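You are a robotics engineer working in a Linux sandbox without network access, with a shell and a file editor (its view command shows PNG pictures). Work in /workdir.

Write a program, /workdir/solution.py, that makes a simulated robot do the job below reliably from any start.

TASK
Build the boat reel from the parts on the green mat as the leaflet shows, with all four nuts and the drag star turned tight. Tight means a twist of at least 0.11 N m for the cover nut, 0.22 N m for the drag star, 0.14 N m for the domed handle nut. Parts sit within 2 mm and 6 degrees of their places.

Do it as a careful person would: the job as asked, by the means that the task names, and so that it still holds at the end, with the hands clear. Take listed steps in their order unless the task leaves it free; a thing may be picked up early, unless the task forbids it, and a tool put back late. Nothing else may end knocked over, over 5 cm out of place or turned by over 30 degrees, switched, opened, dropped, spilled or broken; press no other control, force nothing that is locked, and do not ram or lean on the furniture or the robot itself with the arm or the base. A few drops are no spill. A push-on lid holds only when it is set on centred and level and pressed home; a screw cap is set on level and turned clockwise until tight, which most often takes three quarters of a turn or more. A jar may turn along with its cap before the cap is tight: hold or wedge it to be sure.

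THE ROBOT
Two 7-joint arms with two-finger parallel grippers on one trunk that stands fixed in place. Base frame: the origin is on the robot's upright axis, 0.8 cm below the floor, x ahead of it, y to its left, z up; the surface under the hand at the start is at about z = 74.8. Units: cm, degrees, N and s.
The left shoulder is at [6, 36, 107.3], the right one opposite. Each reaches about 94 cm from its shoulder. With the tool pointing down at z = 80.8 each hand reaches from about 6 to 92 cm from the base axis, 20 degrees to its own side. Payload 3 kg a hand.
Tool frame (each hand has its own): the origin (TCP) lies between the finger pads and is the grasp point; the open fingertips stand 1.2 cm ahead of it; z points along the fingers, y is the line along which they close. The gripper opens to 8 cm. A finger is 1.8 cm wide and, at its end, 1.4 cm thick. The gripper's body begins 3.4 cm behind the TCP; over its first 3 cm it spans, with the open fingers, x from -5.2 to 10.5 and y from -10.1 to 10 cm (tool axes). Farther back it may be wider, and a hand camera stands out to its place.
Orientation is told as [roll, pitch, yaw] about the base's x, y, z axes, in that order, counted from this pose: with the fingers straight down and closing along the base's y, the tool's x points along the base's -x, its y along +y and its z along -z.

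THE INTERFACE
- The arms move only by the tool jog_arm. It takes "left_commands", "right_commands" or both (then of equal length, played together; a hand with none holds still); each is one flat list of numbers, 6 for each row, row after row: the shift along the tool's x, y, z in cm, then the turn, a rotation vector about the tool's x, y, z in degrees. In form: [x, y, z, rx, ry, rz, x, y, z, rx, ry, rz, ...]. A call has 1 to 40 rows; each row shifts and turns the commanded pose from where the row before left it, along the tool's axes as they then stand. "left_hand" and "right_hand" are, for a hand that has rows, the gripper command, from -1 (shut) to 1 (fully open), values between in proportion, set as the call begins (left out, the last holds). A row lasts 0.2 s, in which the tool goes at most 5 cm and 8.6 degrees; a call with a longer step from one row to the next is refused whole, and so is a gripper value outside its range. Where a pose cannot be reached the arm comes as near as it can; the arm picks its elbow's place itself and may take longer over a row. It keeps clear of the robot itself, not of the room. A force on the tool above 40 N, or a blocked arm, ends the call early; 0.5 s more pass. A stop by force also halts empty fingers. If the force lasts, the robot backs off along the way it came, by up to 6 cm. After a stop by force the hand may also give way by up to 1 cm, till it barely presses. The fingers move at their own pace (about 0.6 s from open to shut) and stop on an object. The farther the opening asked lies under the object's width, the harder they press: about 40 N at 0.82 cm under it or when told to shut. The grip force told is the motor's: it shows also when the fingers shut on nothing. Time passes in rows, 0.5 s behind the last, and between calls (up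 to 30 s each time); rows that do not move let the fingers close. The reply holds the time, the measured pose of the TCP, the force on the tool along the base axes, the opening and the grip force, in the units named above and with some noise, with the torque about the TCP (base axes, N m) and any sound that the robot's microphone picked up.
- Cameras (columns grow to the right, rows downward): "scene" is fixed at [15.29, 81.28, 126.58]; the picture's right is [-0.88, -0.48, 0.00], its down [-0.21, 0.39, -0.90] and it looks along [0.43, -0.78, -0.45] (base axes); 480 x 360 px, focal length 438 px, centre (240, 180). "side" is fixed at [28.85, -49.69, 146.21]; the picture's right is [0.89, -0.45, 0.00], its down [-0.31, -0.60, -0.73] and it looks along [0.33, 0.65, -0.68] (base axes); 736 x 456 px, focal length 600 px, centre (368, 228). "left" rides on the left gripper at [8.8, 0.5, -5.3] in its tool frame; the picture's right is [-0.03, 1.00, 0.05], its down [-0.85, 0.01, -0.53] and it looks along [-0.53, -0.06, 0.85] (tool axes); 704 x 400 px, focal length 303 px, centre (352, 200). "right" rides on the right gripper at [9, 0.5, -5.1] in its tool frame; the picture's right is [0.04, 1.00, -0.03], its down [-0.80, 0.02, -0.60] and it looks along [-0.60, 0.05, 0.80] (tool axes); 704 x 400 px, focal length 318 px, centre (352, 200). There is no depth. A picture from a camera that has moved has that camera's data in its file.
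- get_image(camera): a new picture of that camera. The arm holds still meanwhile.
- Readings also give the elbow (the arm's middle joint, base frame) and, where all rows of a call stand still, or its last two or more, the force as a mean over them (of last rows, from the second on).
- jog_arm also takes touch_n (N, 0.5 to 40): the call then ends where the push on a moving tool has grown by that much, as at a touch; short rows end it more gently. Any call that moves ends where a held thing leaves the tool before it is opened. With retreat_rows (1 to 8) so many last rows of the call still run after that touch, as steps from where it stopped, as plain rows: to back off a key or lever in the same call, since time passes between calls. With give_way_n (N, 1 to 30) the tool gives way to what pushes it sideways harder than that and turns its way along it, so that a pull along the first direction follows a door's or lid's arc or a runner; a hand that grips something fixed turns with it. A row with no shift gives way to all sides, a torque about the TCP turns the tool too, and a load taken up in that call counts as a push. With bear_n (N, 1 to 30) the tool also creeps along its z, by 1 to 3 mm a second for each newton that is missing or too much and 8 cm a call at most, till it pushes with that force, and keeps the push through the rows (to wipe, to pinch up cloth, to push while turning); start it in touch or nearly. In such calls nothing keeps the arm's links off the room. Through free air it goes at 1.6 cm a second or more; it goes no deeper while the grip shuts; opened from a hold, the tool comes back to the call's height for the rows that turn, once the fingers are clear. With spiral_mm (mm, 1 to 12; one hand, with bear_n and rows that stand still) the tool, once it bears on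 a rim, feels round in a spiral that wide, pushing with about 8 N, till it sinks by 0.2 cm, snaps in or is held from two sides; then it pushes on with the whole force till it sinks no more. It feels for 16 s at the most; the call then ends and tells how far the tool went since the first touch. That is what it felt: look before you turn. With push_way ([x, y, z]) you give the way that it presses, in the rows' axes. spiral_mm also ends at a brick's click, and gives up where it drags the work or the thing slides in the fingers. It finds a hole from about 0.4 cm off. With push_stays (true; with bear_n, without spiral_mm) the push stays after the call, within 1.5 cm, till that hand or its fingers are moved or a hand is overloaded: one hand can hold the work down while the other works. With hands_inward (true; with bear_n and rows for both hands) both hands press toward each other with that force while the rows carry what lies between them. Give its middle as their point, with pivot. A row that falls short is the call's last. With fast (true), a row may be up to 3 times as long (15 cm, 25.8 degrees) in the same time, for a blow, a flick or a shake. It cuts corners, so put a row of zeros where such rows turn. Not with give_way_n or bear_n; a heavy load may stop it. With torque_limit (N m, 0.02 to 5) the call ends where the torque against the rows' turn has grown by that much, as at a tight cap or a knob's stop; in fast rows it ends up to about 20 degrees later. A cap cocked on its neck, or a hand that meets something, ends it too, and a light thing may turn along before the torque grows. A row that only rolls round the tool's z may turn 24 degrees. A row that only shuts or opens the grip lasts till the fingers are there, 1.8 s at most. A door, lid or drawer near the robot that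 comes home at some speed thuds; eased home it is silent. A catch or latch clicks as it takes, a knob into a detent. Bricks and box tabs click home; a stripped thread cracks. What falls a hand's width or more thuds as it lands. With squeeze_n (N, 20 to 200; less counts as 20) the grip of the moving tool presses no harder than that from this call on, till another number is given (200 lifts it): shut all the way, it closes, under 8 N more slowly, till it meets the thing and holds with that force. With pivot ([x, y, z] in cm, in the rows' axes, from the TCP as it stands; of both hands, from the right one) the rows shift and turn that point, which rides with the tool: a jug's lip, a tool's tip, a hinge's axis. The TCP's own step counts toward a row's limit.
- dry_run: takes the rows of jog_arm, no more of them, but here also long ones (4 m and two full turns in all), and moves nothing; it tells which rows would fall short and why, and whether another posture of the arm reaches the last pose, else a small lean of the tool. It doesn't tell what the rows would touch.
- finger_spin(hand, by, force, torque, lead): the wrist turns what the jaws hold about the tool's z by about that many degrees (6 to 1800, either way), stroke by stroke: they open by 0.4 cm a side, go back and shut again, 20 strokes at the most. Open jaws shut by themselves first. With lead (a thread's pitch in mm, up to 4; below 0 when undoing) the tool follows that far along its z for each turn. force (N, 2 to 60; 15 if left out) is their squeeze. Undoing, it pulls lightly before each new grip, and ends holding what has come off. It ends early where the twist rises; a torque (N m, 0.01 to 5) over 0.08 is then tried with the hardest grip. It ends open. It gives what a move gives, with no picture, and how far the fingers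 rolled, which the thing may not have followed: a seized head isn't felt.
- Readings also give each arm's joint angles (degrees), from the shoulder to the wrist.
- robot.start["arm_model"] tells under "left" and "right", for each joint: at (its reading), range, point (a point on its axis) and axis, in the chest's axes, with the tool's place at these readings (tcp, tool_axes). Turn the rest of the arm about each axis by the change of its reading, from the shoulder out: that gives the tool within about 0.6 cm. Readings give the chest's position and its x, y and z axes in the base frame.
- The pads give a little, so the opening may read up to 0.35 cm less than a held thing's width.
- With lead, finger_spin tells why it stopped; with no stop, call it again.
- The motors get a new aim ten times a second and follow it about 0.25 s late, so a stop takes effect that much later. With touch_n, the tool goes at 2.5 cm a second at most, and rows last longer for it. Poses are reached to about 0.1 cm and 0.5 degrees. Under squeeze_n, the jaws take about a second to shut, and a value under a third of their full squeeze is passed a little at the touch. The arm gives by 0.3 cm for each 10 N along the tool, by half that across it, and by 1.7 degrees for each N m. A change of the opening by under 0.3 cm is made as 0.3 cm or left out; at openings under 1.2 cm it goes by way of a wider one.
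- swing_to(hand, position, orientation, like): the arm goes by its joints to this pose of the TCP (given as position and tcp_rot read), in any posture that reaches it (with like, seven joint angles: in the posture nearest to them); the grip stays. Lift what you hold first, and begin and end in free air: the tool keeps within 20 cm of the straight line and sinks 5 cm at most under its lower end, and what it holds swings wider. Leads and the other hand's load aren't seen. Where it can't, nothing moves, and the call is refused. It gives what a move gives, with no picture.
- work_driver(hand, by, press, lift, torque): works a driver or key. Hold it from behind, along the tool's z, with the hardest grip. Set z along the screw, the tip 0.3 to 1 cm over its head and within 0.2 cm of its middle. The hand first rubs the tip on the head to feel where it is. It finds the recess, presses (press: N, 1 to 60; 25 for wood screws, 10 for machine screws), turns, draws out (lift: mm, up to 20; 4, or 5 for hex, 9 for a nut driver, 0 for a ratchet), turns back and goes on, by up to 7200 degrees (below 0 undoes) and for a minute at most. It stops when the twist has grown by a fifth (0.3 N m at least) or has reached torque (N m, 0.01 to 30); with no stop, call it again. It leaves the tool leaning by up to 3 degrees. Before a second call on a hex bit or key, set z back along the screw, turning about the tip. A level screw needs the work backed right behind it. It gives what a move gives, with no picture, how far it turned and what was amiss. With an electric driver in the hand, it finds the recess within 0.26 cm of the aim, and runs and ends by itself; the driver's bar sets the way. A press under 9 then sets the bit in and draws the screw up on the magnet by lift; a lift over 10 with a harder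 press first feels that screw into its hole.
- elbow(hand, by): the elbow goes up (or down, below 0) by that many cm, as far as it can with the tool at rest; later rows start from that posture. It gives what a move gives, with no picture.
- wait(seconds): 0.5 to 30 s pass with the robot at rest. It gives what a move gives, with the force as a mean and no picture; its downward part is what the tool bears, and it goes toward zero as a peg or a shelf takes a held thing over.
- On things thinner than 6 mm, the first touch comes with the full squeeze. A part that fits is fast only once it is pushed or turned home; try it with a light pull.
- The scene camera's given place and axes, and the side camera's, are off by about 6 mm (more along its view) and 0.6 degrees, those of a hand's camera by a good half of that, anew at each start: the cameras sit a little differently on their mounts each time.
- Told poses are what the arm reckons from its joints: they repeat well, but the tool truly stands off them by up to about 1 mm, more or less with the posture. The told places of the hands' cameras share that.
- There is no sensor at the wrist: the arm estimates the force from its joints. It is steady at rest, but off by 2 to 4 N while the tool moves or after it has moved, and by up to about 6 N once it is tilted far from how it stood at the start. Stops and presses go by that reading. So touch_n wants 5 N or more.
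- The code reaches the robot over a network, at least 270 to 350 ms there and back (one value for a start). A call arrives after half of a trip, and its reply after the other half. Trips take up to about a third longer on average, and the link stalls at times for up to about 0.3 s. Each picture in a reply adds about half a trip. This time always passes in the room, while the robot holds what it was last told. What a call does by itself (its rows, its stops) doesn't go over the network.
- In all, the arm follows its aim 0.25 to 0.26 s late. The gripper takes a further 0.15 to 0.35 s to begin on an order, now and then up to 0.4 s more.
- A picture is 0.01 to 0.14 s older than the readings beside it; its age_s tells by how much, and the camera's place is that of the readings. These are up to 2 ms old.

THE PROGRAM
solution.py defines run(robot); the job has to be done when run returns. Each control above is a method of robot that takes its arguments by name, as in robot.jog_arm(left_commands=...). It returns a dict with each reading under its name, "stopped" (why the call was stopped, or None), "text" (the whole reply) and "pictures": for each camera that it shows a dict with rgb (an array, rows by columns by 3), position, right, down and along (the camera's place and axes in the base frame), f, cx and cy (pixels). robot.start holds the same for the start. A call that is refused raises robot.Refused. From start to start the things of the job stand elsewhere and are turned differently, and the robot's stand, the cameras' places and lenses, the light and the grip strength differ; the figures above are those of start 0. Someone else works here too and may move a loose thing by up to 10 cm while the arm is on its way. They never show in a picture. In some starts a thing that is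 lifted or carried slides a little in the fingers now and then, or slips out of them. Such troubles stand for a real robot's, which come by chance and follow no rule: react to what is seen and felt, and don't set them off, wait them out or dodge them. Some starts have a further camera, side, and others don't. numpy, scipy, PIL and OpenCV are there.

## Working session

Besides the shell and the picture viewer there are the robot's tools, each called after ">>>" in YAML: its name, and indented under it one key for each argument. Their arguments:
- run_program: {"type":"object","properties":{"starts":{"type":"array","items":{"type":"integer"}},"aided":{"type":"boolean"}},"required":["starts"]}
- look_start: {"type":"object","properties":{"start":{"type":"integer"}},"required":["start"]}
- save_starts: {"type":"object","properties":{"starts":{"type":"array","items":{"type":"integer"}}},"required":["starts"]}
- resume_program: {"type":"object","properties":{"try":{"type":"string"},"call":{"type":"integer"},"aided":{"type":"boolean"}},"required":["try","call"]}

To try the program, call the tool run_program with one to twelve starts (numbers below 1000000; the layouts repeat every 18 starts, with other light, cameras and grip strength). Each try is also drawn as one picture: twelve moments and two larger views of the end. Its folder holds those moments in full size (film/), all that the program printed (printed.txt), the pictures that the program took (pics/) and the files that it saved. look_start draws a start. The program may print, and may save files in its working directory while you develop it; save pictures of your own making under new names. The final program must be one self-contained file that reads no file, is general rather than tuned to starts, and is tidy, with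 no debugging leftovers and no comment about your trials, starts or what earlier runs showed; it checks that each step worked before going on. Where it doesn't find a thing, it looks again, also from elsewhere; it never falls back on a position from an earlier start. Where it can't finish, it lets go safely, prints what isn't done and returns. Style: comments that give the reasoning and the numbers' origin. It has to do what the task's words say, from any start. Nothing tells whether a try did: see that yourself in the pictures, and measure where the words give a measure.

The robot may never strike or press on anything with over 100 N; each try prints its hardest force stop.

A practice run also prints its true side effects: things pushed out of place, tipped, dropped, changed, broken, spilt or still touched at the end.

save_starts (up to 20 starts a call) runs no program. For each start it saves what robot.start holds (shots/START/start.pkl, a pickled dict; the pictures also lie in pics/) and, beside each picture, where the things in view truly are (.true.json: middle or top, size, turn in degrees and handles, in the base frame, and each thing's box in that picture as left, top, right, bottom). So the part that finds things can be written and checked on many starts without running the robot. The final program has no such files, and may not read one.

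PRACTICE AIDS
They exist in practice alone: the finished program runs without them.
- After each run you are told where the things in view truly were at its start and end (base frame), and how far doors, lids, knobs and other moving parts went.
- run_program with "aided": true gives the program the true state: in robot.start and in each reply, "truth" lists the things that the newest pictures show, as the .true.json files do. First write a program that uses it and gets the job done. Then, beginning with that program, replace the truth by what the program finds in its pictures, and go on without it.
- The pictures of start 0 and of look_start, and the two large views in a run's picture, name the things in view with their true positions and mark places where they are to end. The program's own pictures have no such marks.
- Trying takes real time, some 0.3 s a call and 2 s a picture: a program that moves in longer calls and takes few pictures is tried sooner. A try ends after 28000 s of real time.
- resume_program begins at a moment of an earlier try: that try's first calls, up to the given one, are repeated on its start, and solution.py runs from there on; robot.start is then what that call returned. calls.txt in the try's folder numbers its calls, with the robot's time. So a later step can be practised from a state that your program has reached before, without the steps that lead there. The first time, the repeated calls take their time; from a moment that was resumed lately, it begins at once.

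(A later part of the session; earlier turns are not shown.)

>>> run_program:
  starts: [190,191,192,193,194,195,196,197,198,199,200,201]

```text
start 190: the program ran to its end; ended at 2463 s after 821 calls; force stops 0; side effects: none; picture: runs/064_start190/film.png
truly, at the start (base frame, cm): red sealed bearing middle [62.7, 22.9, 73.8], turned -54.0 degrees; boat reel spool middle [68.1, -8.9, 77.1], turned -91.0 degrees; gear bridge middle [47.5, 37.3, 76.9], turned 102.0 degrees; pinion gear middle [42.2, 24.0, 74.0], turned -126.0 degrees; dark ratchet wheel middle [69.4, -18.0, 75.5], turned -91.0 degrees; brass drive gear middle [62.4, -0.1, 73.8], turned -101.0 degrees; carbon drag disc middle [61.5, -17.8, 75.4], turned -91.0 degrees; pressure plate middle [41.4, -16.4, 73.7], turned 83.0 degrees; gear cover middle [65.5, 37.1, 75.2], turned 55.0 degrees; white spacer sleeve middle [72.3, 11.1, 74.1], turned 136.0 degrees; twin grip handle middle [55.3, 19.7, 74.8], turned 81.0 degrees; cover nut middle [40.2, -1.1, 73.9], turned -94.0 degrees; cover nut middle [46.5, -9.5, 73.9], turned 142.0 degrees; cover nut middle [52.5, 6.3, 73.9], turned 2.0 degrees; drag star middle [49.2, -1.5, 73.8], turned 75.0 degrees; domed handle nut middle [77.0, -10.4, 74.0], turned -99.0 degrees
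truly, at the end (base frame, cm): red sealed bearing middle [60.4, 8.1, 76.1], turned -43.0 degrees; boat reel spool middle [60.5, 8.1, 79.4], turned 145.0 degrees; gear bridge middle [60.5, 8.1, 84.5], turned -93.0 degrees; pinion gear middle [60.5, 8.1, 82.1], turned 53.0 degrees; dark ratchet wheel middle [57.9, 8.3, 81.6], turned -68.0 degrees; brass drive gear middle [57.9, 8.3, 82.3], turned 112.0 degrees; carbon drag disc middle [57.9, 8.3, 82.8], turned 18.0 degrees; pressure plate middle [57.9, 8.3, 83.4], turned 52.0 degrees; gear cover middle [60.5, 8.1, 83.2], turned -93.0 degrees; white spacer sleeve middle [57.9, 8.3, 84.7], turned 48.0 degrees; twin grip handle middle [57.9, 8.3, 88.3], turned 87.0 degrees; cover nut middle [64.7, 7.9, 84.5], turned -171.0 degrees; cover nut middle [58.5, 4.4, 84.5], turned 0.0 degrees; cover nut middle [58.9, 12.0, 84.5], turned -30.0 degrees; drag star middle [57.9, 8.5, 86.1], turned 91.0 degrees; domed handle nut middle [57.9, 8.3, 88.1], turned -128.0 degrees
The reel is built.

start 191: the program ran to its end; ended at 1739 s after 614 calls; force stops 0; side effects: none; picture: runs/064_start191/film.png
truly, at the start (base frame, cm): red sealed bearing middle [74.9, 31.1, 75.1], turned 148.0 degrees; boat reel spool middle [76.0, 14.0, 78.3], turned -72.0 degrees; gear bridge middle [46.6, 42.8, 78.1], turned 42.0 degrees; pinion gear middle [62.4, 12.7, 75.4], turned 78.0 degrees; dark ratchet wheel middle [79.9, 6.3, 76.7], turned -72.0 degrees; brass drive gear middle [65.9, 38.5, 75.1], turned 63.0 degrees; carbon drag disc middle [72.8, 3.9, 76.6], turned -72.0 degrees; pressure plate middle [54.4, 2.7, 75.1], turned -178.0 degrees; gear cover middle [66.7, 54.8, 76.4], turned -111.0 degrees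; white spacer sleeve middle [46.0, 19.7, 75.5], turned -161.0 degrees; twin grip handle middle [52.1, 21.8, 76.1], turned -99.0 degrees; cover nut middle [58.3, 40.8, 75.2], turned 48.0 degrees; cover nut middle [54.8, -4.9, 75.2], turned -139.0 degrees; cover nut middle [47.2, 14.0, 75.2], turned -112.0 degrees; drag star middle [63.6, 3.3, 75.1], turned -173.0 degrees; domed handle nut middle [52.8, 30.2, 75.4], turned -136.0 degrees
truly, at the end (base frame, cm): red sealed bearing middle [64.9, 24.4, 77.4], turned -147.0 degrees; boat reel spool middle [64.9, 24.4, 80.5], turned -176.0 degrees; gear bridge middle [64.9, 24.4, 85.3], turned -76.0 degrees; pinion gear middle [64.9, 24.4, 83.0], turned -150.0 degrees; dark ratchet wheel middle [62.5, 23.8, 82.5], turned 154.0 degrees; brass drive gear middle [62.5, 23.8, 83.1], turned 55.0 degrees; carbon drag disc middle [62.5, 23.8, 83.7], turned -90.0 degrees; pressure plate middle [62.5, 23.8, 84.2], turned 170.0 degrees; gear cover middle [64.9, 24.4, 84.1], turned -76.0 degrees; white spacer sleeve middle [62.5, 23.8, 85.4], turned -94.0 degrees; twin grip handle middle [62.5, 23.8, 88.8], turned -76.0 degrees; cover nut middle [68.8, 25.4, 85.3], turned 144.0 degrees; cover nut middle [62.4, 27.5, 85.3], turned 90.0 degrees; cover nut middle [64.2, 20.5, 85.3], turned 21.0 degrees; drag star middle [62.4, 23.9, 86.7], turned 132.0 degrees; domed handle nut middle [62.5, 23.8, 88.7], turned 145.0 degrees
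The reel is built.

start 192: the program ran to its end; ended at 1981 s after 690 calls; force stops 0; side effects: none; picture: runs/064_start192/film.png
truly, at the start (base frame, cm): red sealed bearing middle [76.8, 29.2, 74.5], turned -81.0 degrees; boat reel spool middle [79.1, 15.0, 77.4], turned -150.0 degrees; gear bridge middle [49.8, 31.7, 77.4], turned -26.0 degrees; pinion gear middle [55.0, -10.0, 74.7], turned -99.0 degrees; dark ratchet wheel middle [77.5, -7.5, 76.1], turned -79.0 degrees; brass drive gear middle [43.7, 19.7, 74.5], turned 34.0 degrees; carbon drag disc middle [70.2, -8.9, 76.0], turned -79.0 degrees; pressure plate middle [51.7, -5.7, 74.4], turned 157.0 degrees; gear cover middle [63.9, 38.5, 75.8], turned 168.0 degrees; white spacer sleeve middle [84.6, 3.7, 74.8], turned -12.0 degrees; twin grip handle middle [49.7, 10.5, 75.4], turned 96.0 degrees; cover nut middle [56.3, 2.4, 74.6], turned 66.0 degrees; cover nut middle [52.7, 21.1, 74.6], turned 150.0 degrees; cover nut middle [83.5, -16.7, 74.6], turned -150.0 degrees; drag star middle [57.5, 9.2, 74.5], turned -37.0 degrees; domed handle nut middle [61.2, -2.4, 74.7], turned 96.0 degrees
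truly, at the end (base frame, cm): red sealed bearing middle [65.3, 15.0, 76.7], turned -111.0 degrees; boat reel spool middle [65.3, 15.0, 79.8], turned -90.0 degrees; gear bridge middle [65.3, 15.0, 84.6], turned -78.0 degrees; pinion gear middle [65.3, 15.0, 82.3], turned -39.0 degrees; dark ratchet wheel middle [62.9, 14.4, 81.8], turned 81.0 degrees; brass drive gear middle [62.9, 14.4, 82.5], turned 4.0 degrees; carbon drag disc middle [62.9, 14.4, 83.0], turned 41.0 degrees; pressure plate middle [62.9, 14.4, 83.5], turned -73.0 degrees; gear cover middle [65.2, 15.0, 83.4], turned -78.0 degrees; white spacer sleeve middle [62.9, 14.4, 84.7], turned -34.0 degrees; twin grip handle middle [62.9, 14.4, 88.1], turned 101.0 degrees; cover nut middle [69.2, 15.8, 84.6], turned -156.0 degrees; cover nut middle [62.8, 18.2, 84.6], turned 96.0 degrees; cover nut middle [64.3, 11.1, 84.6], turned 32.0 degrees; drag star middle [63.1, 14.3, 86.1], turned -26.0 degrees; domed handle nut middle [62.9, 14.4, 88.0], turned -141.0 degrees
The reel is built.

start 193: the program ran to its end; ended at 2343 s after 807 calls; force stops 0; side effects: none; picture: runs/064_start193/film.png
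truly, at the start (base frame, cm): red sealed bearing middle [48.8, 17.7, 75.5], turned 93.0 degrees; boat reel spool middle [84.3, 0.2, 78.8], turned -73.0 degrees; gear bridge middle [56.7, 26.4, 78.6], turned 101.0 degrees; pinion gear middle [64.0, 0.7, 75.7], turned -83.0 degrees; dark ratchet wheel middle [88.3, -8.0, 77.1], turned -73.0 degrees; brass drive gear middle [54.6, 1.9, 75.5], turned 135.0 degrees; carbon drag disc middle [80.8, -10.4, 77.0], turned -73.0 degrees; pressure plate middle [91.7, -17.0, 75.4], turned 27.0 degrees; gear cover middle [71.0, 34.4, 76.8], turned -39.0 degrees; white spacer sleeve middle [68.8, 1.5, 75.8], turned 19.0 degrees; twin grip handle middle [79.1, 22.7, 76.5], turned 168.0 degrees; cover nut middle [68.1, -21.1, 75.6], turned 100.0 degrees; cover nut middle [60.4, 14.1, 75.6], turned 147.0 degrees; cover nut middle [69.3, -1.9, 75.6], turned -51.0 degrees; drag star middle [61.7, 7.5, 75.5], turned 134.0 degrees; domed handle nut middle [64.1, -16.1, 75.7], turned -3.0 degrees
truly, at the end (base frame, cm): red sealed bearing middle [74.3, 11.9, 77.8], turned -117.0 degrees; boat reel spool middle [74.3, 11.9, 81.1], turned 4.0 degrees; gear bridge middle [74.3, 11.9, 86.2], turned -76.0 degrees; pinion gear middle [74.3, 11.9, 83.8], turned -32.0 degrees; dark ratchet wheel middle [71.8, 11.3, 83.2], turned -110.0 degrees; brass drive gear middle [71.8, 11.3, 83.9], turned 2.0 degrees; carbon drag disc middle [71.8, 11.3, 84.5], turned -71.0 degrees; pressure plate middle [71.8, 11.3, 85.0], turned 99.0 degrees; gear cover middle [74.3, 11.9, 84.9], turned -76.0 degrees; white spacer sleeve middle [71.8, 11.3, 86.3], turned 1.0 degrees; twin grip handle middle [71.8, 11.3, 89.9], turned 104.0 degrees; cover nut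 middle [73.5, 7.7, 86.2], turned 110.0 degrees; cover nut middle [71.6, 15.2, 86.2], turned 79.0 degrees; cover nut middle [78.4, 13.0, 86.2], turned -4.0 degrees; drag star middle [71.6, 11.2, 87.7], turned -159.0 degrees; domed handle nut middle [71.8, 11.3, 89.8], turned -152.0 degrees
The reel is built.

start 194: the program ran to its end; ended at 2011 s after 664 calls; force stops 0; side effects: none; picture: runs/064_start194/film.png
truly, at the start (base frame, cm): red sealed bearing middle [67.5, 11.3, 75.0], turned 107.0 degrees; boat reel spool middle [67.6, -4.7, 78.2], turned -60.0 degrees; gear bridge middle [39.9, 31.7, 78.1], turned 146.0 degrees; pinion gear middle [72.3, 12.0, 75.3], turned 21.0 degrees; dark ratchet wheel middle [73.1, -11.7, 76.6], turned -60.0 degrees; brass drive gear middle [52.8, 15.6, 75.0], turned 145.0 degrees; carbon drag disc middle [66.4, -15.5, 76.6], turned -60.0 degrees; pressure plate middle [74.9, 6.7, 75.0], turned -61.0 degrees; gear cover middle [62.2, 25.2, 76.4], turned 89.0 degrees; white spacer sleeve middle [62.6, 14.7, 75.3], turned -53.0 degrees; twin grip handle middle [47.1, 5.0, 76.0], turned 41.0 degrees; cover nut middle [44.6, -22.2, 75.1], turned -73.0 degrees; cover nut middle [45.0, -3.8, 75.1], turned 12.0 degrees; cover nut middle [50.8, -1.1, 75.1], turned -23.0 degrees; drag star middle [48.5, -10.6, 75.0], turned -136.0 degrees; domed handle nut middle [40.6, -12.7, 75.2], turned -127.0 degrees
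truly, at the end (base frame, cm): red sealed bearing middle [59.5, 5.5, 77.3], turned 83.0 degrees; boat reel spool middle [59.5, 5.5, 80.6], turned 70.0 degrees; gear bridge middle [59.5, 5.6, 85.5], turned -82.0 degrees; pinion gear middle [59.5, 5.5, 83.2], turned 1.0 degrees; dark ratchet wheel middle [57.0, 5.2, 82.6], turned 33.0 degrees; brass drive gear middle [57.0, 5.2, 83.3], turned 55.0 degrees; carbon drag disc middle [57.0, 5.3, 83.9], turned 55.0 degrees; pressure plate middle [57.0, 5.2, 84.4], turned -122.0 degrees; gear cover middle [59.5, 5.6, 84.3], turned -82.0 degrees; white spacer sleeve middle [57.0, 5.2, 85.6], turned 167.0 degrees; twin grip handle middle [56.9, 5.2, 89.2], turned -82.0 degrees; cover nut middle [58.2, 1.6, 85.5], turned 96.0 degrees; cover nut middle [57.2, 9.0, 85.5], turned 165.0 degrees; cover nut middle [63.6, 6.1, 85.5], turned 87.0 degrees; drag star middle [57.1, 5.0, 87.0], turned -51.0 degrees; domed handle nut middle [57.0, 5.2, 89.0], turned 0.0 degrees
The reel is built.

start 195: the program ran to its end; ended at 2136 s after 708 calls; force stops 0; side effects: none; picture: runs/064_start195/film.png
truly, at the start (base frame, cm): red sealed bearing middle [61.8, -15.6, 75.2], turned 66.0 degrees; boat reel spool middle [85.6, -17.5, 78.4], turned -81.0 degrees; gear bridge middle [53.2, 20.3, 78.2], turned -177.0 degrees; pinion gear middle [65.6, 22.6, 75.5], turned -93.0 degrees; dark ratchet wheel middle [88.2, -26.0, 76.8], turned 104.0 degrees; brass drive gear middle [69.2, -0.3, 75.2], turned -93.0 degrees; carbon drag disc middle [80.8, -27.0, 76.7], turned 118.0 degrees; pressure plate middle [67.0, -14.4, 75.2], turned -92.0 degrees; gear cover middle [76.0, 26.1, 76.5], turned -4.0 degrees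; white spacer sleeve middle [73.1, 12.8, 75.6], turned 163.0 degrees; twin grip handle middle [62.8, -3.1, 76.2], turned 70.0 degrees; cover nut middle [55.1, -3.0, 75.3], turned 153.0 degrees; cover nut middle [70.1, -19.6, 75.3], turned 105.0 degrees; cover nut middle [59.8, -21.3, 75.3], turned -93.0 degrees; drag star middle [64.0, 13.0, 75.2], turned -111.0 degrees; domed handle nut middle [70.5, -6.7, 75.4], turned -101.0 degrees
truly, at the end (base frame, cm): red sealed bearing middle [77.8, -2.0, 77.5], turned 98.0 degrees; boat reel spool middle [77.8, -2.0, 80.6], turned -134.0 degrees; gear bridge middle [77.8, -2.0, 85.5], turned -76.0 degrees; pinion gear middle [77.8, -2.0, 83.2], turned -20.0 degrees; dark ratchet wheel middle [75.4, -2.6, 82.7], turned 96.0 degrees; brass drive gear middle [75.4, -2.6, 83.3], turned 155.0 degrees; carbon drag disc middle [75.4, -2.6, 83.9], turned -125.0 degrees; pressure plate middle [75.4, -2.6, 84.4], turned -116.0 degrees; gear cover middle [77.8, -2.0, 84.3], turned -76.0 degrees; white spacer sleeve middle [75.4, -2.6, 85.6], turned 46.0 degrees; twin grip handle middle [75.4, -2.6, 89.1], turned 104.0 degrees; cover nut middle [77.0, -6.0, 85.5], turned 38.0 degrees; cover nut middle [81.7, -1.0, 85.5], turned 109.0 degrees; cover nut middle [75.2, 1.1, 85.5], turned 118.0 degrees; drag star middle [75.5, -2.5, 87.0], turned 43.0 degrees; domed handle nut middle [75.4, -2.6, 88.9], turned -178.0 degrees
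The reel is built.

start 196: the program ran to its end; ended at 2119 s after 541 calls; force stops 0; side effects: none; picture: runs/064_start196/film.png
truly, at the start (base frame, cm): red sealed bearing middle [52.3, -5.1, 75.3], turned 72.0 degrees; boat reel spool middle [61.1, -15.6, 78.5], turned -98.0 degrees; gear bridge middle [52.5, 25.8, 78.3], turned 89.0 degrees; pinion gear middle [45.8, 6.4, 75.6], turned -21.0 degrees; dark ratchet wheel middle [61.1, -24.4, 76.9], turned -77.0 degrees; brass drive gear middle [54.5, 12.7, 75.3], turned -20.0 degrees; carbon drag disc middle [53.7, -23.3, 76.8], turned -90.0 degrees; pressure plate middle [77.3, 0.6, 75.3], turned -13.0 degrees; gear cover middle [76.0, 25.9, 76.6], turned -21.0 degrees; white spacer sleeve middle [44.0, -23.1, 75.6], turned -2.0 degrees; twin grip handle middle [44.4, -10.7, 76.3], turned -136.0 degrees; cover nut middle [58.0, -5.6, 75.4], turned 17.0 degrees; cover nut middle [68.4, 20.6, 75.4], turned -165.0 degrees; cover nut middle [41.6, -17.7, 75.4], turned -38.0 degrees; drag star middle [51.2, 5.3, 75.3], turned 93.0 degrees; domed handle nut middle [51.0, -1.7, 75.5], turned 58.0 degrees
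truly, at the end (base frame, cm): red sealed bearing middle [52.3, -5.1, 75.3], turned 72.0 degrees; boat reel spool middle [61.1, -15.6, 78.5], turned -98.0 degrees; gear bridge middle [52.5, 25.8, 78.3], turned 89.0 degrees; pinion gear middle [45.8, 6.4, 75.6], turned -21.0 degrees; dark ratchet wheel middle [61.1, -24.4, 76.9], turned -77.0 degrees; brass drive gear middle [54.5, 12.7, 75.3], turned -20.0 degrees; carbon drag disc middle [53.7, -23.3, 76.8], turned -90.0 degrees; pressure plate middle [60.4, 17.9, 75.3], turned 49.0 degrees; gear cover middle [76.0, 25.9, 76.6], turned -21.0 degrees; white spacer sleeve middle [44.0, -23.1, 75.6], turned -2.0 degrees; twin grip handle middle [44.4, -10.7, 76.3], turned -136.0 degrees; cover nut middle [48.4, 11.9, 75.4], turned -37.0 degrees; cover nut middle [68.4, 20.6, 75.4], turned -165.0 degrees; cover nut middle [41.6, -17.7, 75.4], turned -38.0 degrees; drag star middle [74.3, 13.9, 75.3], turned 133.0 degrees; domed handle nut middle [53.5, 3.9, 75.8], turned 91.0 degrees
Stopped: no hand can get at it. Not done: bearing, spool, bridge, ratchet wheel, pinion, drive gear, drag disc, pressure plate, gear cover, cover nut, cover nut, cover nut, spacer sleeve, drag star, handle, handle nut

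start 197: the program ran to its end; ended at 1832 s after 629 calls; force stops 0; side effects: none; picture: runs/064_start197/film.png
truly, at the start (base frame, cm): red sealed bearing middle [50.8, -21.3, 74.0], turned 75.0 degrees; boat reel spool middle [51.7, -4.0, 77.0], turned 41.0 degrees; gear bridge middle [52.3, 18.2, 77.1], turned -68.0 degrees; pinion gear middle [67.9, -12.6, 74.2], turned 70.0 degrees; dark ratchet wheel middle [77.8, -28.4, 75.6], turned -84.0 degrees; brass drive gear middle [55.9, 6.5, 74.0], turned -121.0 degrees; carbon drag disc middle [70.2, -29.0, 75.6], turned 87.0 degrees; pressure plate middle [67.8, 10.3, 74.0], turned -140.0 degrees; gear cover middle [69.4, 18.6, 75.4], turned 57.0 degrees; white spacer sleeve middle [79.5, -12.8, 74.3], turned -90.0 degrees; twin grip handle middle [52.3, -29.0, 75.0], turned -163.0 degrees; cover nut middle [50.8, -13.4, 74.1], turned 174.0 degrees; cover nut middle [45.3, 2.9, 74.1], turned 19.0 degrees; cover nut middle [76.7, 12.2, 74.1], turned 118.0 degrees; drag star middle [58.8, -14.0, 74.0], turned -83.0 degrees; domed handle nut middle [60.2, -20.4, 74.2], turned 35.0 degrees
truly, at the end (base frame, cm): red sealed bearing middle [67.5, -1.8, 76.3], turned -148.0 degrees; boat reel spool middle [67.5, -1.8, 79.6], turned 3.0 degrees; gear bridge middle [67.6, -1.8, 84.5], turned -90.0 degrees; pinion gear middle [67.6, -1.8, 82.2], turned 84.0 degrees; dark ratchet wheel middle [65.0, -1.8, 81.6], turned 14.0 degrees; brass drive gear middle [65.0, -1.9, 82.3], turned -19.0 degrees; carbon drag disc middle [65.0, -1.9, 82.9], turned -161.0 degrees; pressure plate middle [65.1, -1.8, 83.4], turned -42.0 degrees; gear cover middle [67.5, -1.8, 83.3], turned -90.0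 degrees; white spacer sleeve middle [65.0, -1.8, 84.7], turned 7.0 degrees; twin grip handle middle [65.0, -1.9, 88.2], turned 90.0 degrees; cover nut middle [71.7, -1.8, 84.5], turned -113.0 degrees; cover nut middle [65.8, -5.6, 84.5], turned -74.0 degrees; cover nut middle [65.8, 1.9, 84.5], turned -1.0 degrees; drag star middle [64.9, -2.0, 86.0], turned -131.0 degrees; domed handle nut middle [65.0, -1.8, 88.0], turned 79.0 degrees
The reel is built.

start 198: the program ran to its end; ended at 834 s after 249 calls; force stops 0; side effects: none; picture: runs/064_start198/film.png
truly, at the start (base frame, cm): red sealed bearing middle [80.1, 13.3, 75.3], turned 154.0 degrees; boat reel spool middle [66.8, 32.7, 78.5], turned -80.0 degrees; gear bridge middle [41.8, 32.4, 78.5], turned 74.0 degrees; pinion gear middle [47.6, 15.3, 75.6], turned 95.0 degrees; dark ratchet wheel middle [77.2, -10.2, 77.0], turned -80.0 degrees; brass drive gear middle [46.5, 20.3, 75.3], turned 69.0 degrees; carbon drag disc middle [69.3, -11.6, 76.9], turned -80.0 degrees; pressure plate middle [58.5, -4.1, 75.3], turned -13.0 degrees; gear cover middle [63.9, 43.8, 76.7], turned -6.0 degrees; white spacer sleeve middle [76.7, 19.1, 75.7], turned -49.0 degrees; twin grip handle middle [57.0, 28.3, 76.3], turned 164.0 degrees; cover nut middle [46.9, -5.4, 75.4], turned -128.0 degrees; cover nut middle [55.2, 2.7, 75.4], turned 72.0 degrees; cover nut middle [53.8, 20.5, 75.4], turned 71.0 degrees; drag star middle [46.3, 8.8, 75.3], turned 173.0 degrees; domed handle nut middle [52.2, -14.0, 75.6], turned -11.0 degrees
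truly, at the end (base frame, cm): red sealed bearing middle [61.5, 30.6, 76.0], turned -30.0 degrees; boat reel spool middle [66.8, 32.7, 78.5], turned -80.0 degrees; gear bridge middle [41.8, 32.4, 78.5], turned 74.0 degrees; pinion gear middle [47.6, 15.3, 75.6], turned 95.0 degrees; dark ratchet wheel middle [77.2, -10.2, 77.0], turned -80.0 degrees; brass drive gear middle [46.5, 20.3, 75.3], turned 69.0 degrees; carbon drag disc middle [69.3, -11.6, 76.9], turned -80.0 degrees; pressure plate middle [58.5, -4.1, 75.3], turned -13.0 degrees; gear cover middle [63.9, 43.8, 76.7], turned -6.0 degrees; white spacer sleeve middle [76.7, 19.1, 75.7], turned -49.0 degrees; twin grip handle middle [57.0, 28.3, 76.3], turned 164.0 degrees; cover nut middle [46.9, -5.4, 75.4], turned -128.0 degrees; cover nut middle [55.2, 2.7, 75.4], turned 72.0 degrees; cover nut middle [53.8, 20.5, 75.4], turned 71.0 degrees; drag star middle [46.3, 8.8, 75.3], turned 173.0 degrees; domed handle nut middle [52.2, -14.0, 75.6], turned -11.0 degrees
Stopped: the fingers did not close on it. Not done: bearing, spool, bridge, ratchet wheel, pinion, drive gear, drag disc, pressure plate, gear cover, cover nut, cover nut, cover nut, spacer sleeve, drag star, handle, handle nut

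start 199: the program ran to its end; ended at 1962 s after 670 calls; force stops 0; side effects: none; picture: runs/064_start199/film.png
truly, at the start (base frame, cm): red sealed bearing middle [78.5, 19.0, 75.3], turned 116.0 degrees; boat reel spool middle [80.5, -5.7, 78.5], turned -59.0 degrees; gear bridge middle [50.0, 27.4, 78.4], turned -68.0 degrees; pinion gear middle [52.4, 8.1, 75.5], turned -88.0 degrees; dark ratchet wheel middle [86.2, -12.6, 76.9], turned -59.0 degrees; brass drive gear middle [46.7, 7.1, 75.3], turned -118.0 degrees; carbon drag disc middle [79.6, -16.5, 76.8], turned -59.0 degrees; pressure plate middle [64.9, -21.0, 75.3], turned 151.0 degrees; gear cover middle [67.3, 37.6, 76.6], turned 83.0 degrees; white spacer sleeve middle [80.3, 10.6, 75.6], turned -106.0 degrees; twin grip handle middle [67.4, 21.9, 76.3], turned 52.0 degrees; cover nut middle [65.1, -13.1, 75.4], turned 112.0 degrees; cover nut middle [59.2, -1.5, 75.4], turned 28.0 degrees; cover nut middle [66.7, -5.0, 75.4], turned 174.0 degrees; drag star middle [55.0, 3.0, 75.3], turned -78.0 degrees; domed handle nut middle [72.8, 1.3, 75.5], turned -76.0 degrees
truly, at the end (base frame, cm): red sealed bearing middle [70.2, 8.3, 77.6], turned 165.0 degrees; boat reel spool middle [70.2, 8.3, 80.8], turned -126.0 degrees; gear bridge middle [70.2, 8.3, 85.7], turned -80.0 degrees; pinion gear middle [70.2, 8.3, 83.4], turned -6.0 degrees; dark ratchet wheel middle [67.7, 7.9, 82.8], turned -87.0 degrees; brass drive gear middle [67.7, 7.9, 83.5], turned -164.0 degrees; carbon drag disc middle [67.7, 7.9, 84.1], turned 54.0 degrees; pressure plate middle [67.7, 7.9, 84.6], turned -41.0 degrees; gear cover middle [70.2, 8.3, 84.5], turned -80.0 degrees;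 white spacer sleeve middle [67.7, 7.9, 85.8], turned -93.0 degrees; twin grip handle middle [67.7, 7.9, 89.3], turned -80.0 degrees; cover nut middle [69.2, 4.3, 85.7], turned 105.0 degrees; cover nut middle [74.3, 9.0, 85.7], turned -156.0 degrees; cover nut middle [67.8, 11.6, 85.7], turned 140.0 degrees; drag star middle [67.5, 7.7, 87.2], turned -135.0 degrees; domed handle nut middle [67.7, 7.9, 89.2], turned 22.0 degrees
The reel is built.

start 200: the program ran to its end; ended at 1967 s after 624 calls; force stops 0; side effects: none; picture: runs/064_start200/film.png
truly, at the start (base frame, cm): red sealed bearing middle [44.6, -9.0, 74.2], turned -155.0 degrees; boat reel spool middle [70.7, -9.1, 77.5], turned -90.0 degrees; gear bridge middle [42.8, 28.5, 77.3], turned -26.0 degrees; pinion gear middle [52.8, 24.5, 74.5], turned 57.0 degrees; dark ratchet wheel middle [72.2, -18.1, 75.9], turned 87.0 degrees; brass drive gear middle [52.2, 15.1, 74.2], turned -148.0 degrees; carbon drag disc middle [64.3, -18.0, 75.8], turned 101.0 degrees; pressure plate middle [51.0, 14.7, 75.1], turned 112.0 degrees; gear cover middle [66.2, 25.3, 75.6], turned 173.0 degrees; white spacer sleeve middle [75.0, -26.9, 74.6], turned -176.0 degrees; twin grip handle middle [50.4, 6.8, 75.2], turned -158.0 degrees; cover nut middle [41.7, 16.8, 74.3], turned 2.0 degrees; cover nut middle [48.8, 1.4, 74.3], turned -70.0 degrees; cover nut middle [76.5, 7.1, 74.3], turned 97.0 degrees; drag star middle [50.7, -11.1, 74.2], turned 65.0 degrees; domed handle nut middle [49.0, -18.4, 74.4], turned -74.0 degrees
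truly, at the end (base frame, cm): red sealed bearing middle [63.2, 6.3, 76.6], turned -88.0 degrees; boat reel spool middle [63.2, 6.3, 79.8], turned 18.0 degrees; gear bridge middle [63.2, 6.3, 84.9], turned -84.0 degrees; pinion gear middle [63.2, 6.3, 82.5], turned 156.0 degrees; dark ratchet wheel middle [60.6, 6.0, 81.9], turned -144.0 degrees; brass drive gear middle [60.6, 6.0, 82.6], turned -25.0 degrees; carbon drag disc middle [60.6, 6.0, 83.2], turned -140.0 degrees; pressure plate middle [60.6, 6.0, 83.7], turned -50.0 degrees; gear cover middle [63.2, 6.3, 83.6], turned -84.0 degrees; white spacer sleeve middle [60.6, 6.0, 85.0], turned -103.0 degrees; twin grip handle middle [60.6, 6.0, 88.6], turned -84.0 degrees; cover nut middle [67.4, 6.7, 84.9], turned 63.0 degrees; cover nut middle [61.0, 9.9, 84.9], turned 159.0 degrees; cover nut middle [61.8, 2.3, 84.9], turned -43.0 degrees; drag star middle [60.8, 5.9, 86.4], turned -33.0 degrees; domed handle nut middle [60.6, 6.0, 88.4], turned -47.0 degrees
The reel is built.

start 201: the program ran to its end; ended at 2121 s after 702 calls; force stops 0; side effects: none; picture: runs/064_start201/film.png
truly, at the start (base frame, cm): red sealed bearing middle [58.9, 17.6, 73.6], turned 10.0 degrees; boat reel spool middle [54.8, 5.2, 76.6], turned 123.0 degrees; gear bridge middle [46.4, 19.9, 76.7], turned 51.0 degrees; pinion gear middle [59.4, 12.5, 73.8], turned -115.0 degrees; dark ratchet wheel middle [67.7, -29.1, 75.2], turned -88.0 degrees; brass drive gear middle [41.4, -19.2, 73.6], turned -164.0 degrees; carbon drag disc middle [59.9, -29.3, 75.1], turned -88.0 degrees; pressure plate middle [67.7, 7.3, 73.5], turned -116.0 degrees; gear cover middle [68.6, 17.0, 74.9], turned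 -106.0 degrees; white spacer sleeve middle [52.4, -9.7, 73.9], turned -73.0 degrees; twin grip handle middle [45.4, -6.3, 74.5], turned -113.0 degrees; cover nut middle [47.5, -16.5, 73.7], turned -67.0 degrees; cover nut middle [51.5, -24.8, 73.7], turned -65.0 degrees; cover nut middle [51.5, -3.1, 73.7], turned 62.0 degrees; drag star middle [70.4, -10.2, 73.6], turned -68.0 degrees; domed handle nut middle [46.7, -26.4, 73.8], turned 10.0 degrees
truly, at the end (base frame, cm): red sealed bearing middle [61.9, -1.6, 75.9], turned 20.0 degrees; boat reel spool middle [61.9, -1.6, 79.2], turned 60.0 degrees; gear bridge middle [62.0, -1.6, 84.2], turned -96.0 degrees; pinion gear middle [62.0, -1.6, 81.8], turned 142.0 degrees; dark ratchet wheel middle [59.4, -1.4, 81.3], turned -39.0 degrees; brass drive gear middle [59.4, -1.4, 81.9], turned 3.0 degrees; carbon drag disc middle [59.4, -1.4, 82.5], turned 29.0 degrees; pressure plate middle [59.4, -1.4, 83.0], turned -154.0 degrees; gear cover middle [61.9, -1.6, 82.9], turned -95.0 degrees; white spacer sleeve middle [59.4, -1.4, 84.3], turned -91.0 degrees; twin grip handle middle [59.4, -1.4, 87.9], turned -96.0 degrees; cover nut middle [66.1, -2.0, 84.2], turned -69.0 degrees; cover nut middle [60.5, 2.3, 84.2], turned -90.0 degrees; cover nut middle [59.8, -5.2, 84.2], turned -18.0 degrees; drag star middle [59.6, -1.2, 85.7], turned 52.0 degrees; domed handle nut middle [59.4, -1.4, 87.7], turned 109.0 degrees
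The reel is built.
```

```bash
cd /workdir; cp solution.py dev/solution_064.py; cp -r src src_064; for s in 196 198; do echo == $s; cat runs/064_start$s/printed.txt; ls runs/064_start$s/pics | wc -l; done; cat src/90_run.py
```

```text
== 196
Stopped: no hand can get at it. Not done: bearing, spool, bridge, ratchet wheel, pinion, drive gear, drag disc, pressure plate, gear cover, cover nut, cover nut, cover nut, spacer sleeve, drag star, handle, handle nut
420
== 198
Stopped: the fingers did not close on it. Not done: bearing, spool, bridge, ratchet wheel, pinion, drive gear, drag disc, pressure plate, gear cover, cover nut, cover nut, cover nut, spacer sleeve, drag star, handle, handle nut
208
# ---------------------------------------------------------------- the job

AWKWARD = 16  # a plain move costs up to about 12


def set_aside(bench, part, worth=lambda move, spot: True):
    """Moves the part to a free place on the mat; False if that cannot be done or is not worth it."""
    if not free_spots(bench, part):  # the map may still show parts that have been taken since
        bench.ground.update(bench.survey())
    for spot in free_spots(bench, part):
        move = plan(bench, part, spot)
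        if move and worth(move, spot):
            take(bench, move)
            if part.kind.flat and move.body.pose.tilt > 90 and move.grip.tilt == 0:
                move = pass_over(bench, move)
            put_down(bench, move)
            return True
    return False


def clear_round(bench, part):
    """Sets aside the loose part that crowds this one most; False if there is none."""
    def room(other):
        return (norm((other.body.middle - part.body.middle)[:2])
                - part.kind.radius - other.kind.radius - other.kind.height)

    near = [other for other in bench.parts if other is not part and other.body and not other.done and room(other) < 2.5]
    return any(set_aside(bench, other) for other in sorted(near, key=room))


def set_up(bench, part):
    """Finds the part if its place is not known, and stands it on its foot if it has fallen over."""
    if part.kind is PINION and part.searches and part.body is None:  # in its place it would not show
        feel_for(bench, part)
    # It may have to be freed and moved first, goes from its head by way of its side, and may topple again.
    for _ in range(7):
        if part.body is None:
            search_for(bench, part)
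        off_its_place = norm((bench.frame.local(part.body.pose.p) - part.seat)[:2]) > 0.5
        if part.kind in bench.fallen and part.kind.falls and off_its_place and part.body is not part.inspected:
            inspect(bench, part, place_under(bench, part.body))
        if part.body is None:
            continue
        bench.look_beside(part.body)
        if part.body.shape is part.kind.shape:
            return
        if not (set_aside(bench, part) or clear_round(bench, part)):
            break
    part.out_of_reach()
    raise Failed('it cannot be set on its foot')


def make_room(bench, part):
    """Sets the part up, takes off what lies on it, and moves it if it stands where it will be hard to take."""
    set_up(bench, part)
    if part.done:
        return
    upper = in_the_way(bench, part)
    if upper:
        set_aside(bench, upper)
    cost = cost_ahead(bench, part, part.body)

    def easier(move, spot):
        moved = Body(part.kind.shape, Pose(spot, bench.frame.pose.R @ about_z(move.yaw)), part.body.scale)
        return max(move.cost, cost_ahead(bench, part, moved)) + 4 < cost

    if cost > AWKWARD and not set_aside(bench, part, easier) and cost == np.inf:
        clear_round(bench, part)
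        for _ in range(3):
            if set_aside(bench, part):
                break
            part.come_nearer()


def mount(bench, part):
    debug('checkpoint', bench, bench.parts.index(part))  #DBG
    make_room(bench, part)
    if part.done:  # it had slipped from the fingers right into its place
        return
    move = plan(bench, part)
    if move is None:
        part.out_of_reach()
        raise Failed('no hand can get at it')
    take(bench, move)
    (screw_on if part.thread else place)(bench, move)
    part.done = True


def note_loss(bench):
    """Forgets where the part of the move under way is."""
    part = bench.move.part
    if bench.move.gripped:
        bench.fallen.add(part.kind)
    else:
        bench.misses.append(part.body.middle)
    part.last_seen, part.body = (part.body or bench.move.arm).pose.p, None


def tidy_up(bench):
    """After a step that failed: puts down what is held, and lifts the hand clear."""
    move = bench.move
    if move and move.arm.load:
        put_down(bench, move)
    elif move and move.arm is bench.active:
        move.arm.grip(max(move.arm.opening, move.grip.width + LEAVE))
        move.arm.shift(4 * UP, 1.0)
    bench.move = None


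def persist(bench, step, *arguments, tries=6):
    """Tries a step several times."""
    for left in reversed(range(tries)):
        try:
            tidy_up(bench)
            step(bench, *arguments)
            bench.move = None
            return
        except (Failed, bench.robot.Refused, ValueError) as error:  # the last comes from a fit with nothing in view
            debug('FAILED', error if isinstance(error, Failed) else traceback.format_exc())  #DBG
            if isinstance(error, Lost):
                note_loss(bench)
            if isinstance(error, Hopeless) or not left:
                raise Failed(error) from error


def withdraw(bench):
    """Leaves the hands empty and clear of the work."""
    arm = bench.active
    with contextlib.suppress(Failed):
        persist(bench, tidy_up, tries=2)
    if arm.load:  # no better place was found: lower it where it is
        arm.shift((bench.level - arm.pose.p[2]) * UP, 0.4, touch_n=TOUCH)
        let_go(bench.move)
    with contextlib.suppress(Failed):
        persist(bench, Bench.park, arm, tries=2)


def run(robot):
    bench = Bench(robot)
    debug('bench', bench)  #DBG
    try:
        persist(bench, Bench.locate_frame, tries=2)
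        persist(bench, take_stock, tries=2)
        for part in bench.parts:  # while the frame is bare, the hand gets nearest to it
            if part.body:
                with contextlib.suppress(Failed):  # it is tried again when the part's turn comes
                    persist(bench, make_room, part, tries=3)
        for part in bench.parts:
            persist(bench, mount, part)
        print('The reel is built.')
    except Failed as error:
        print(f'Stopped: {error}. Not done:', ', '.join(part.kind.name for part in bench.parts if not part.done))
    if bench.active:
        withdraw(bench)
```

View /workdir/runs/064_start196/film.png

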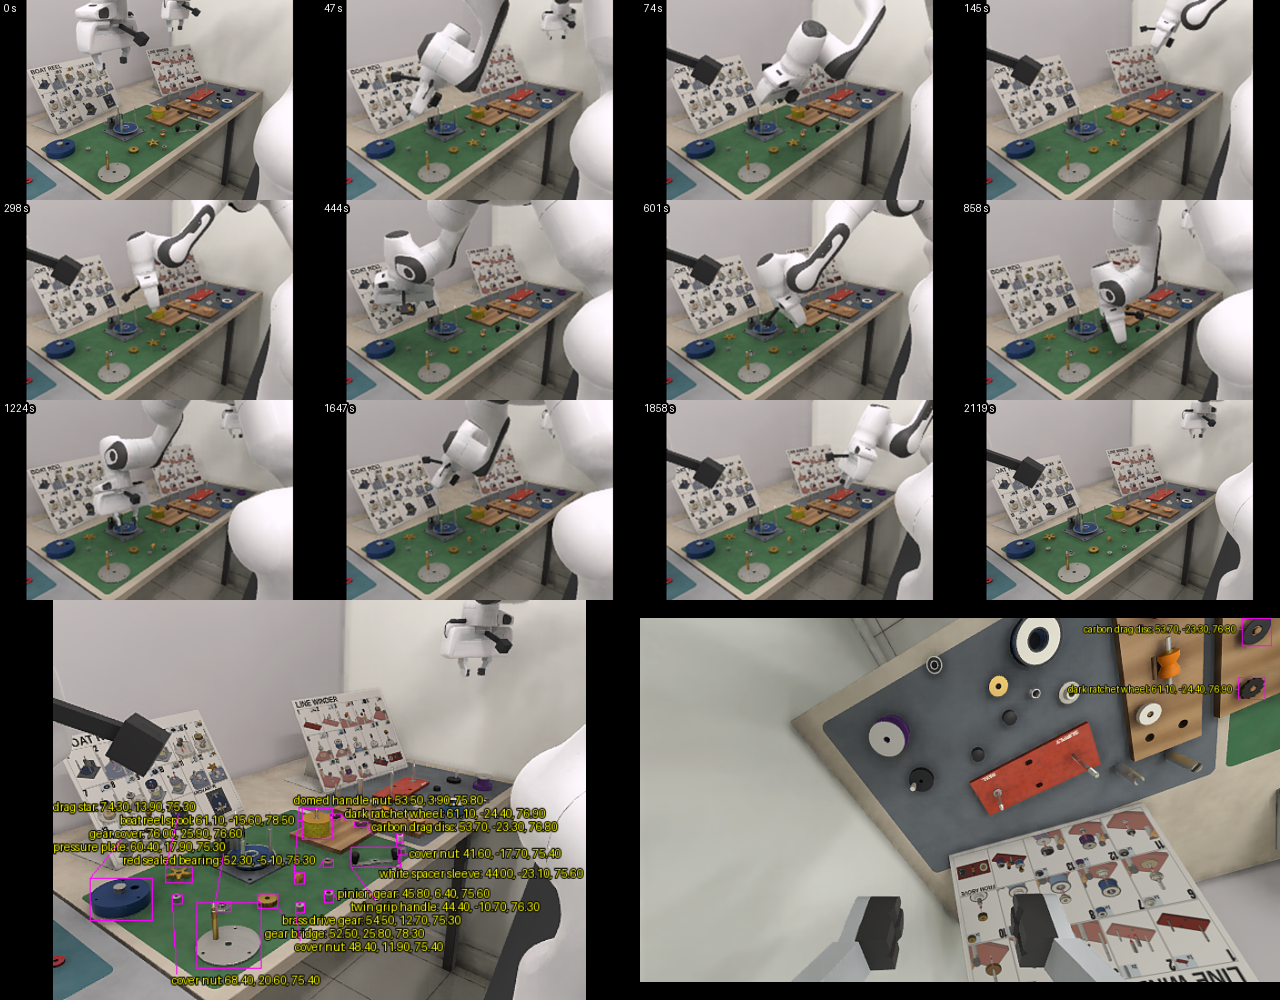

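View /workdir/runs/064_start198/film.png

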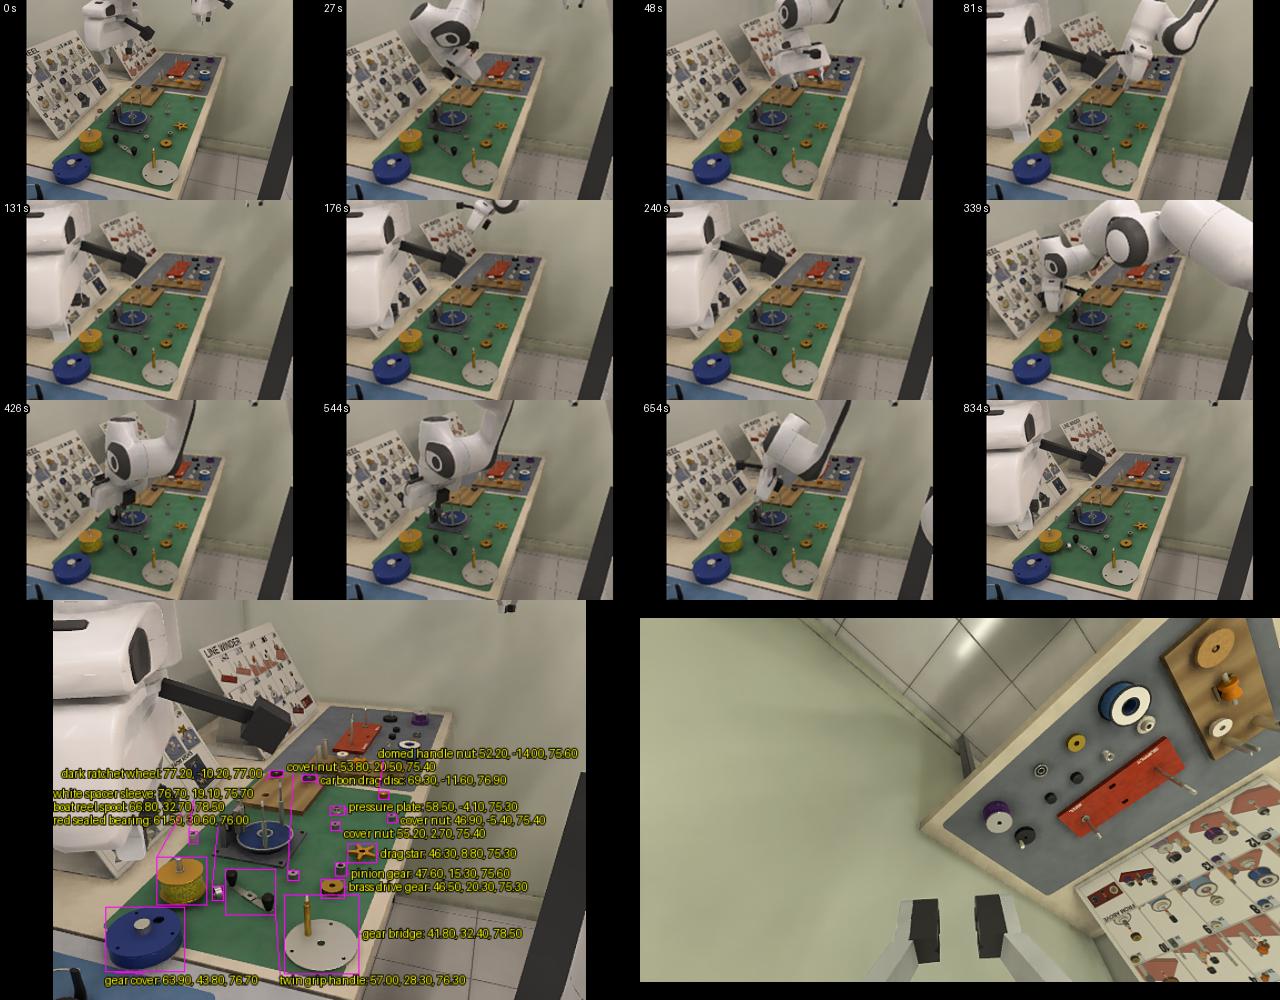

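>>> save_starts:
  starts: [196,198]

```text
shots/196: start.pkl, pics/000_scene.true.json, pics/000_right.true.json, pics/000_left.true.json, pics/000_side.true.json
shots/198: start.pkl, pics/000_scene.true.json, pics/000_right.true.json, pics/000_left.true.json, pics/000_side.true.json
```

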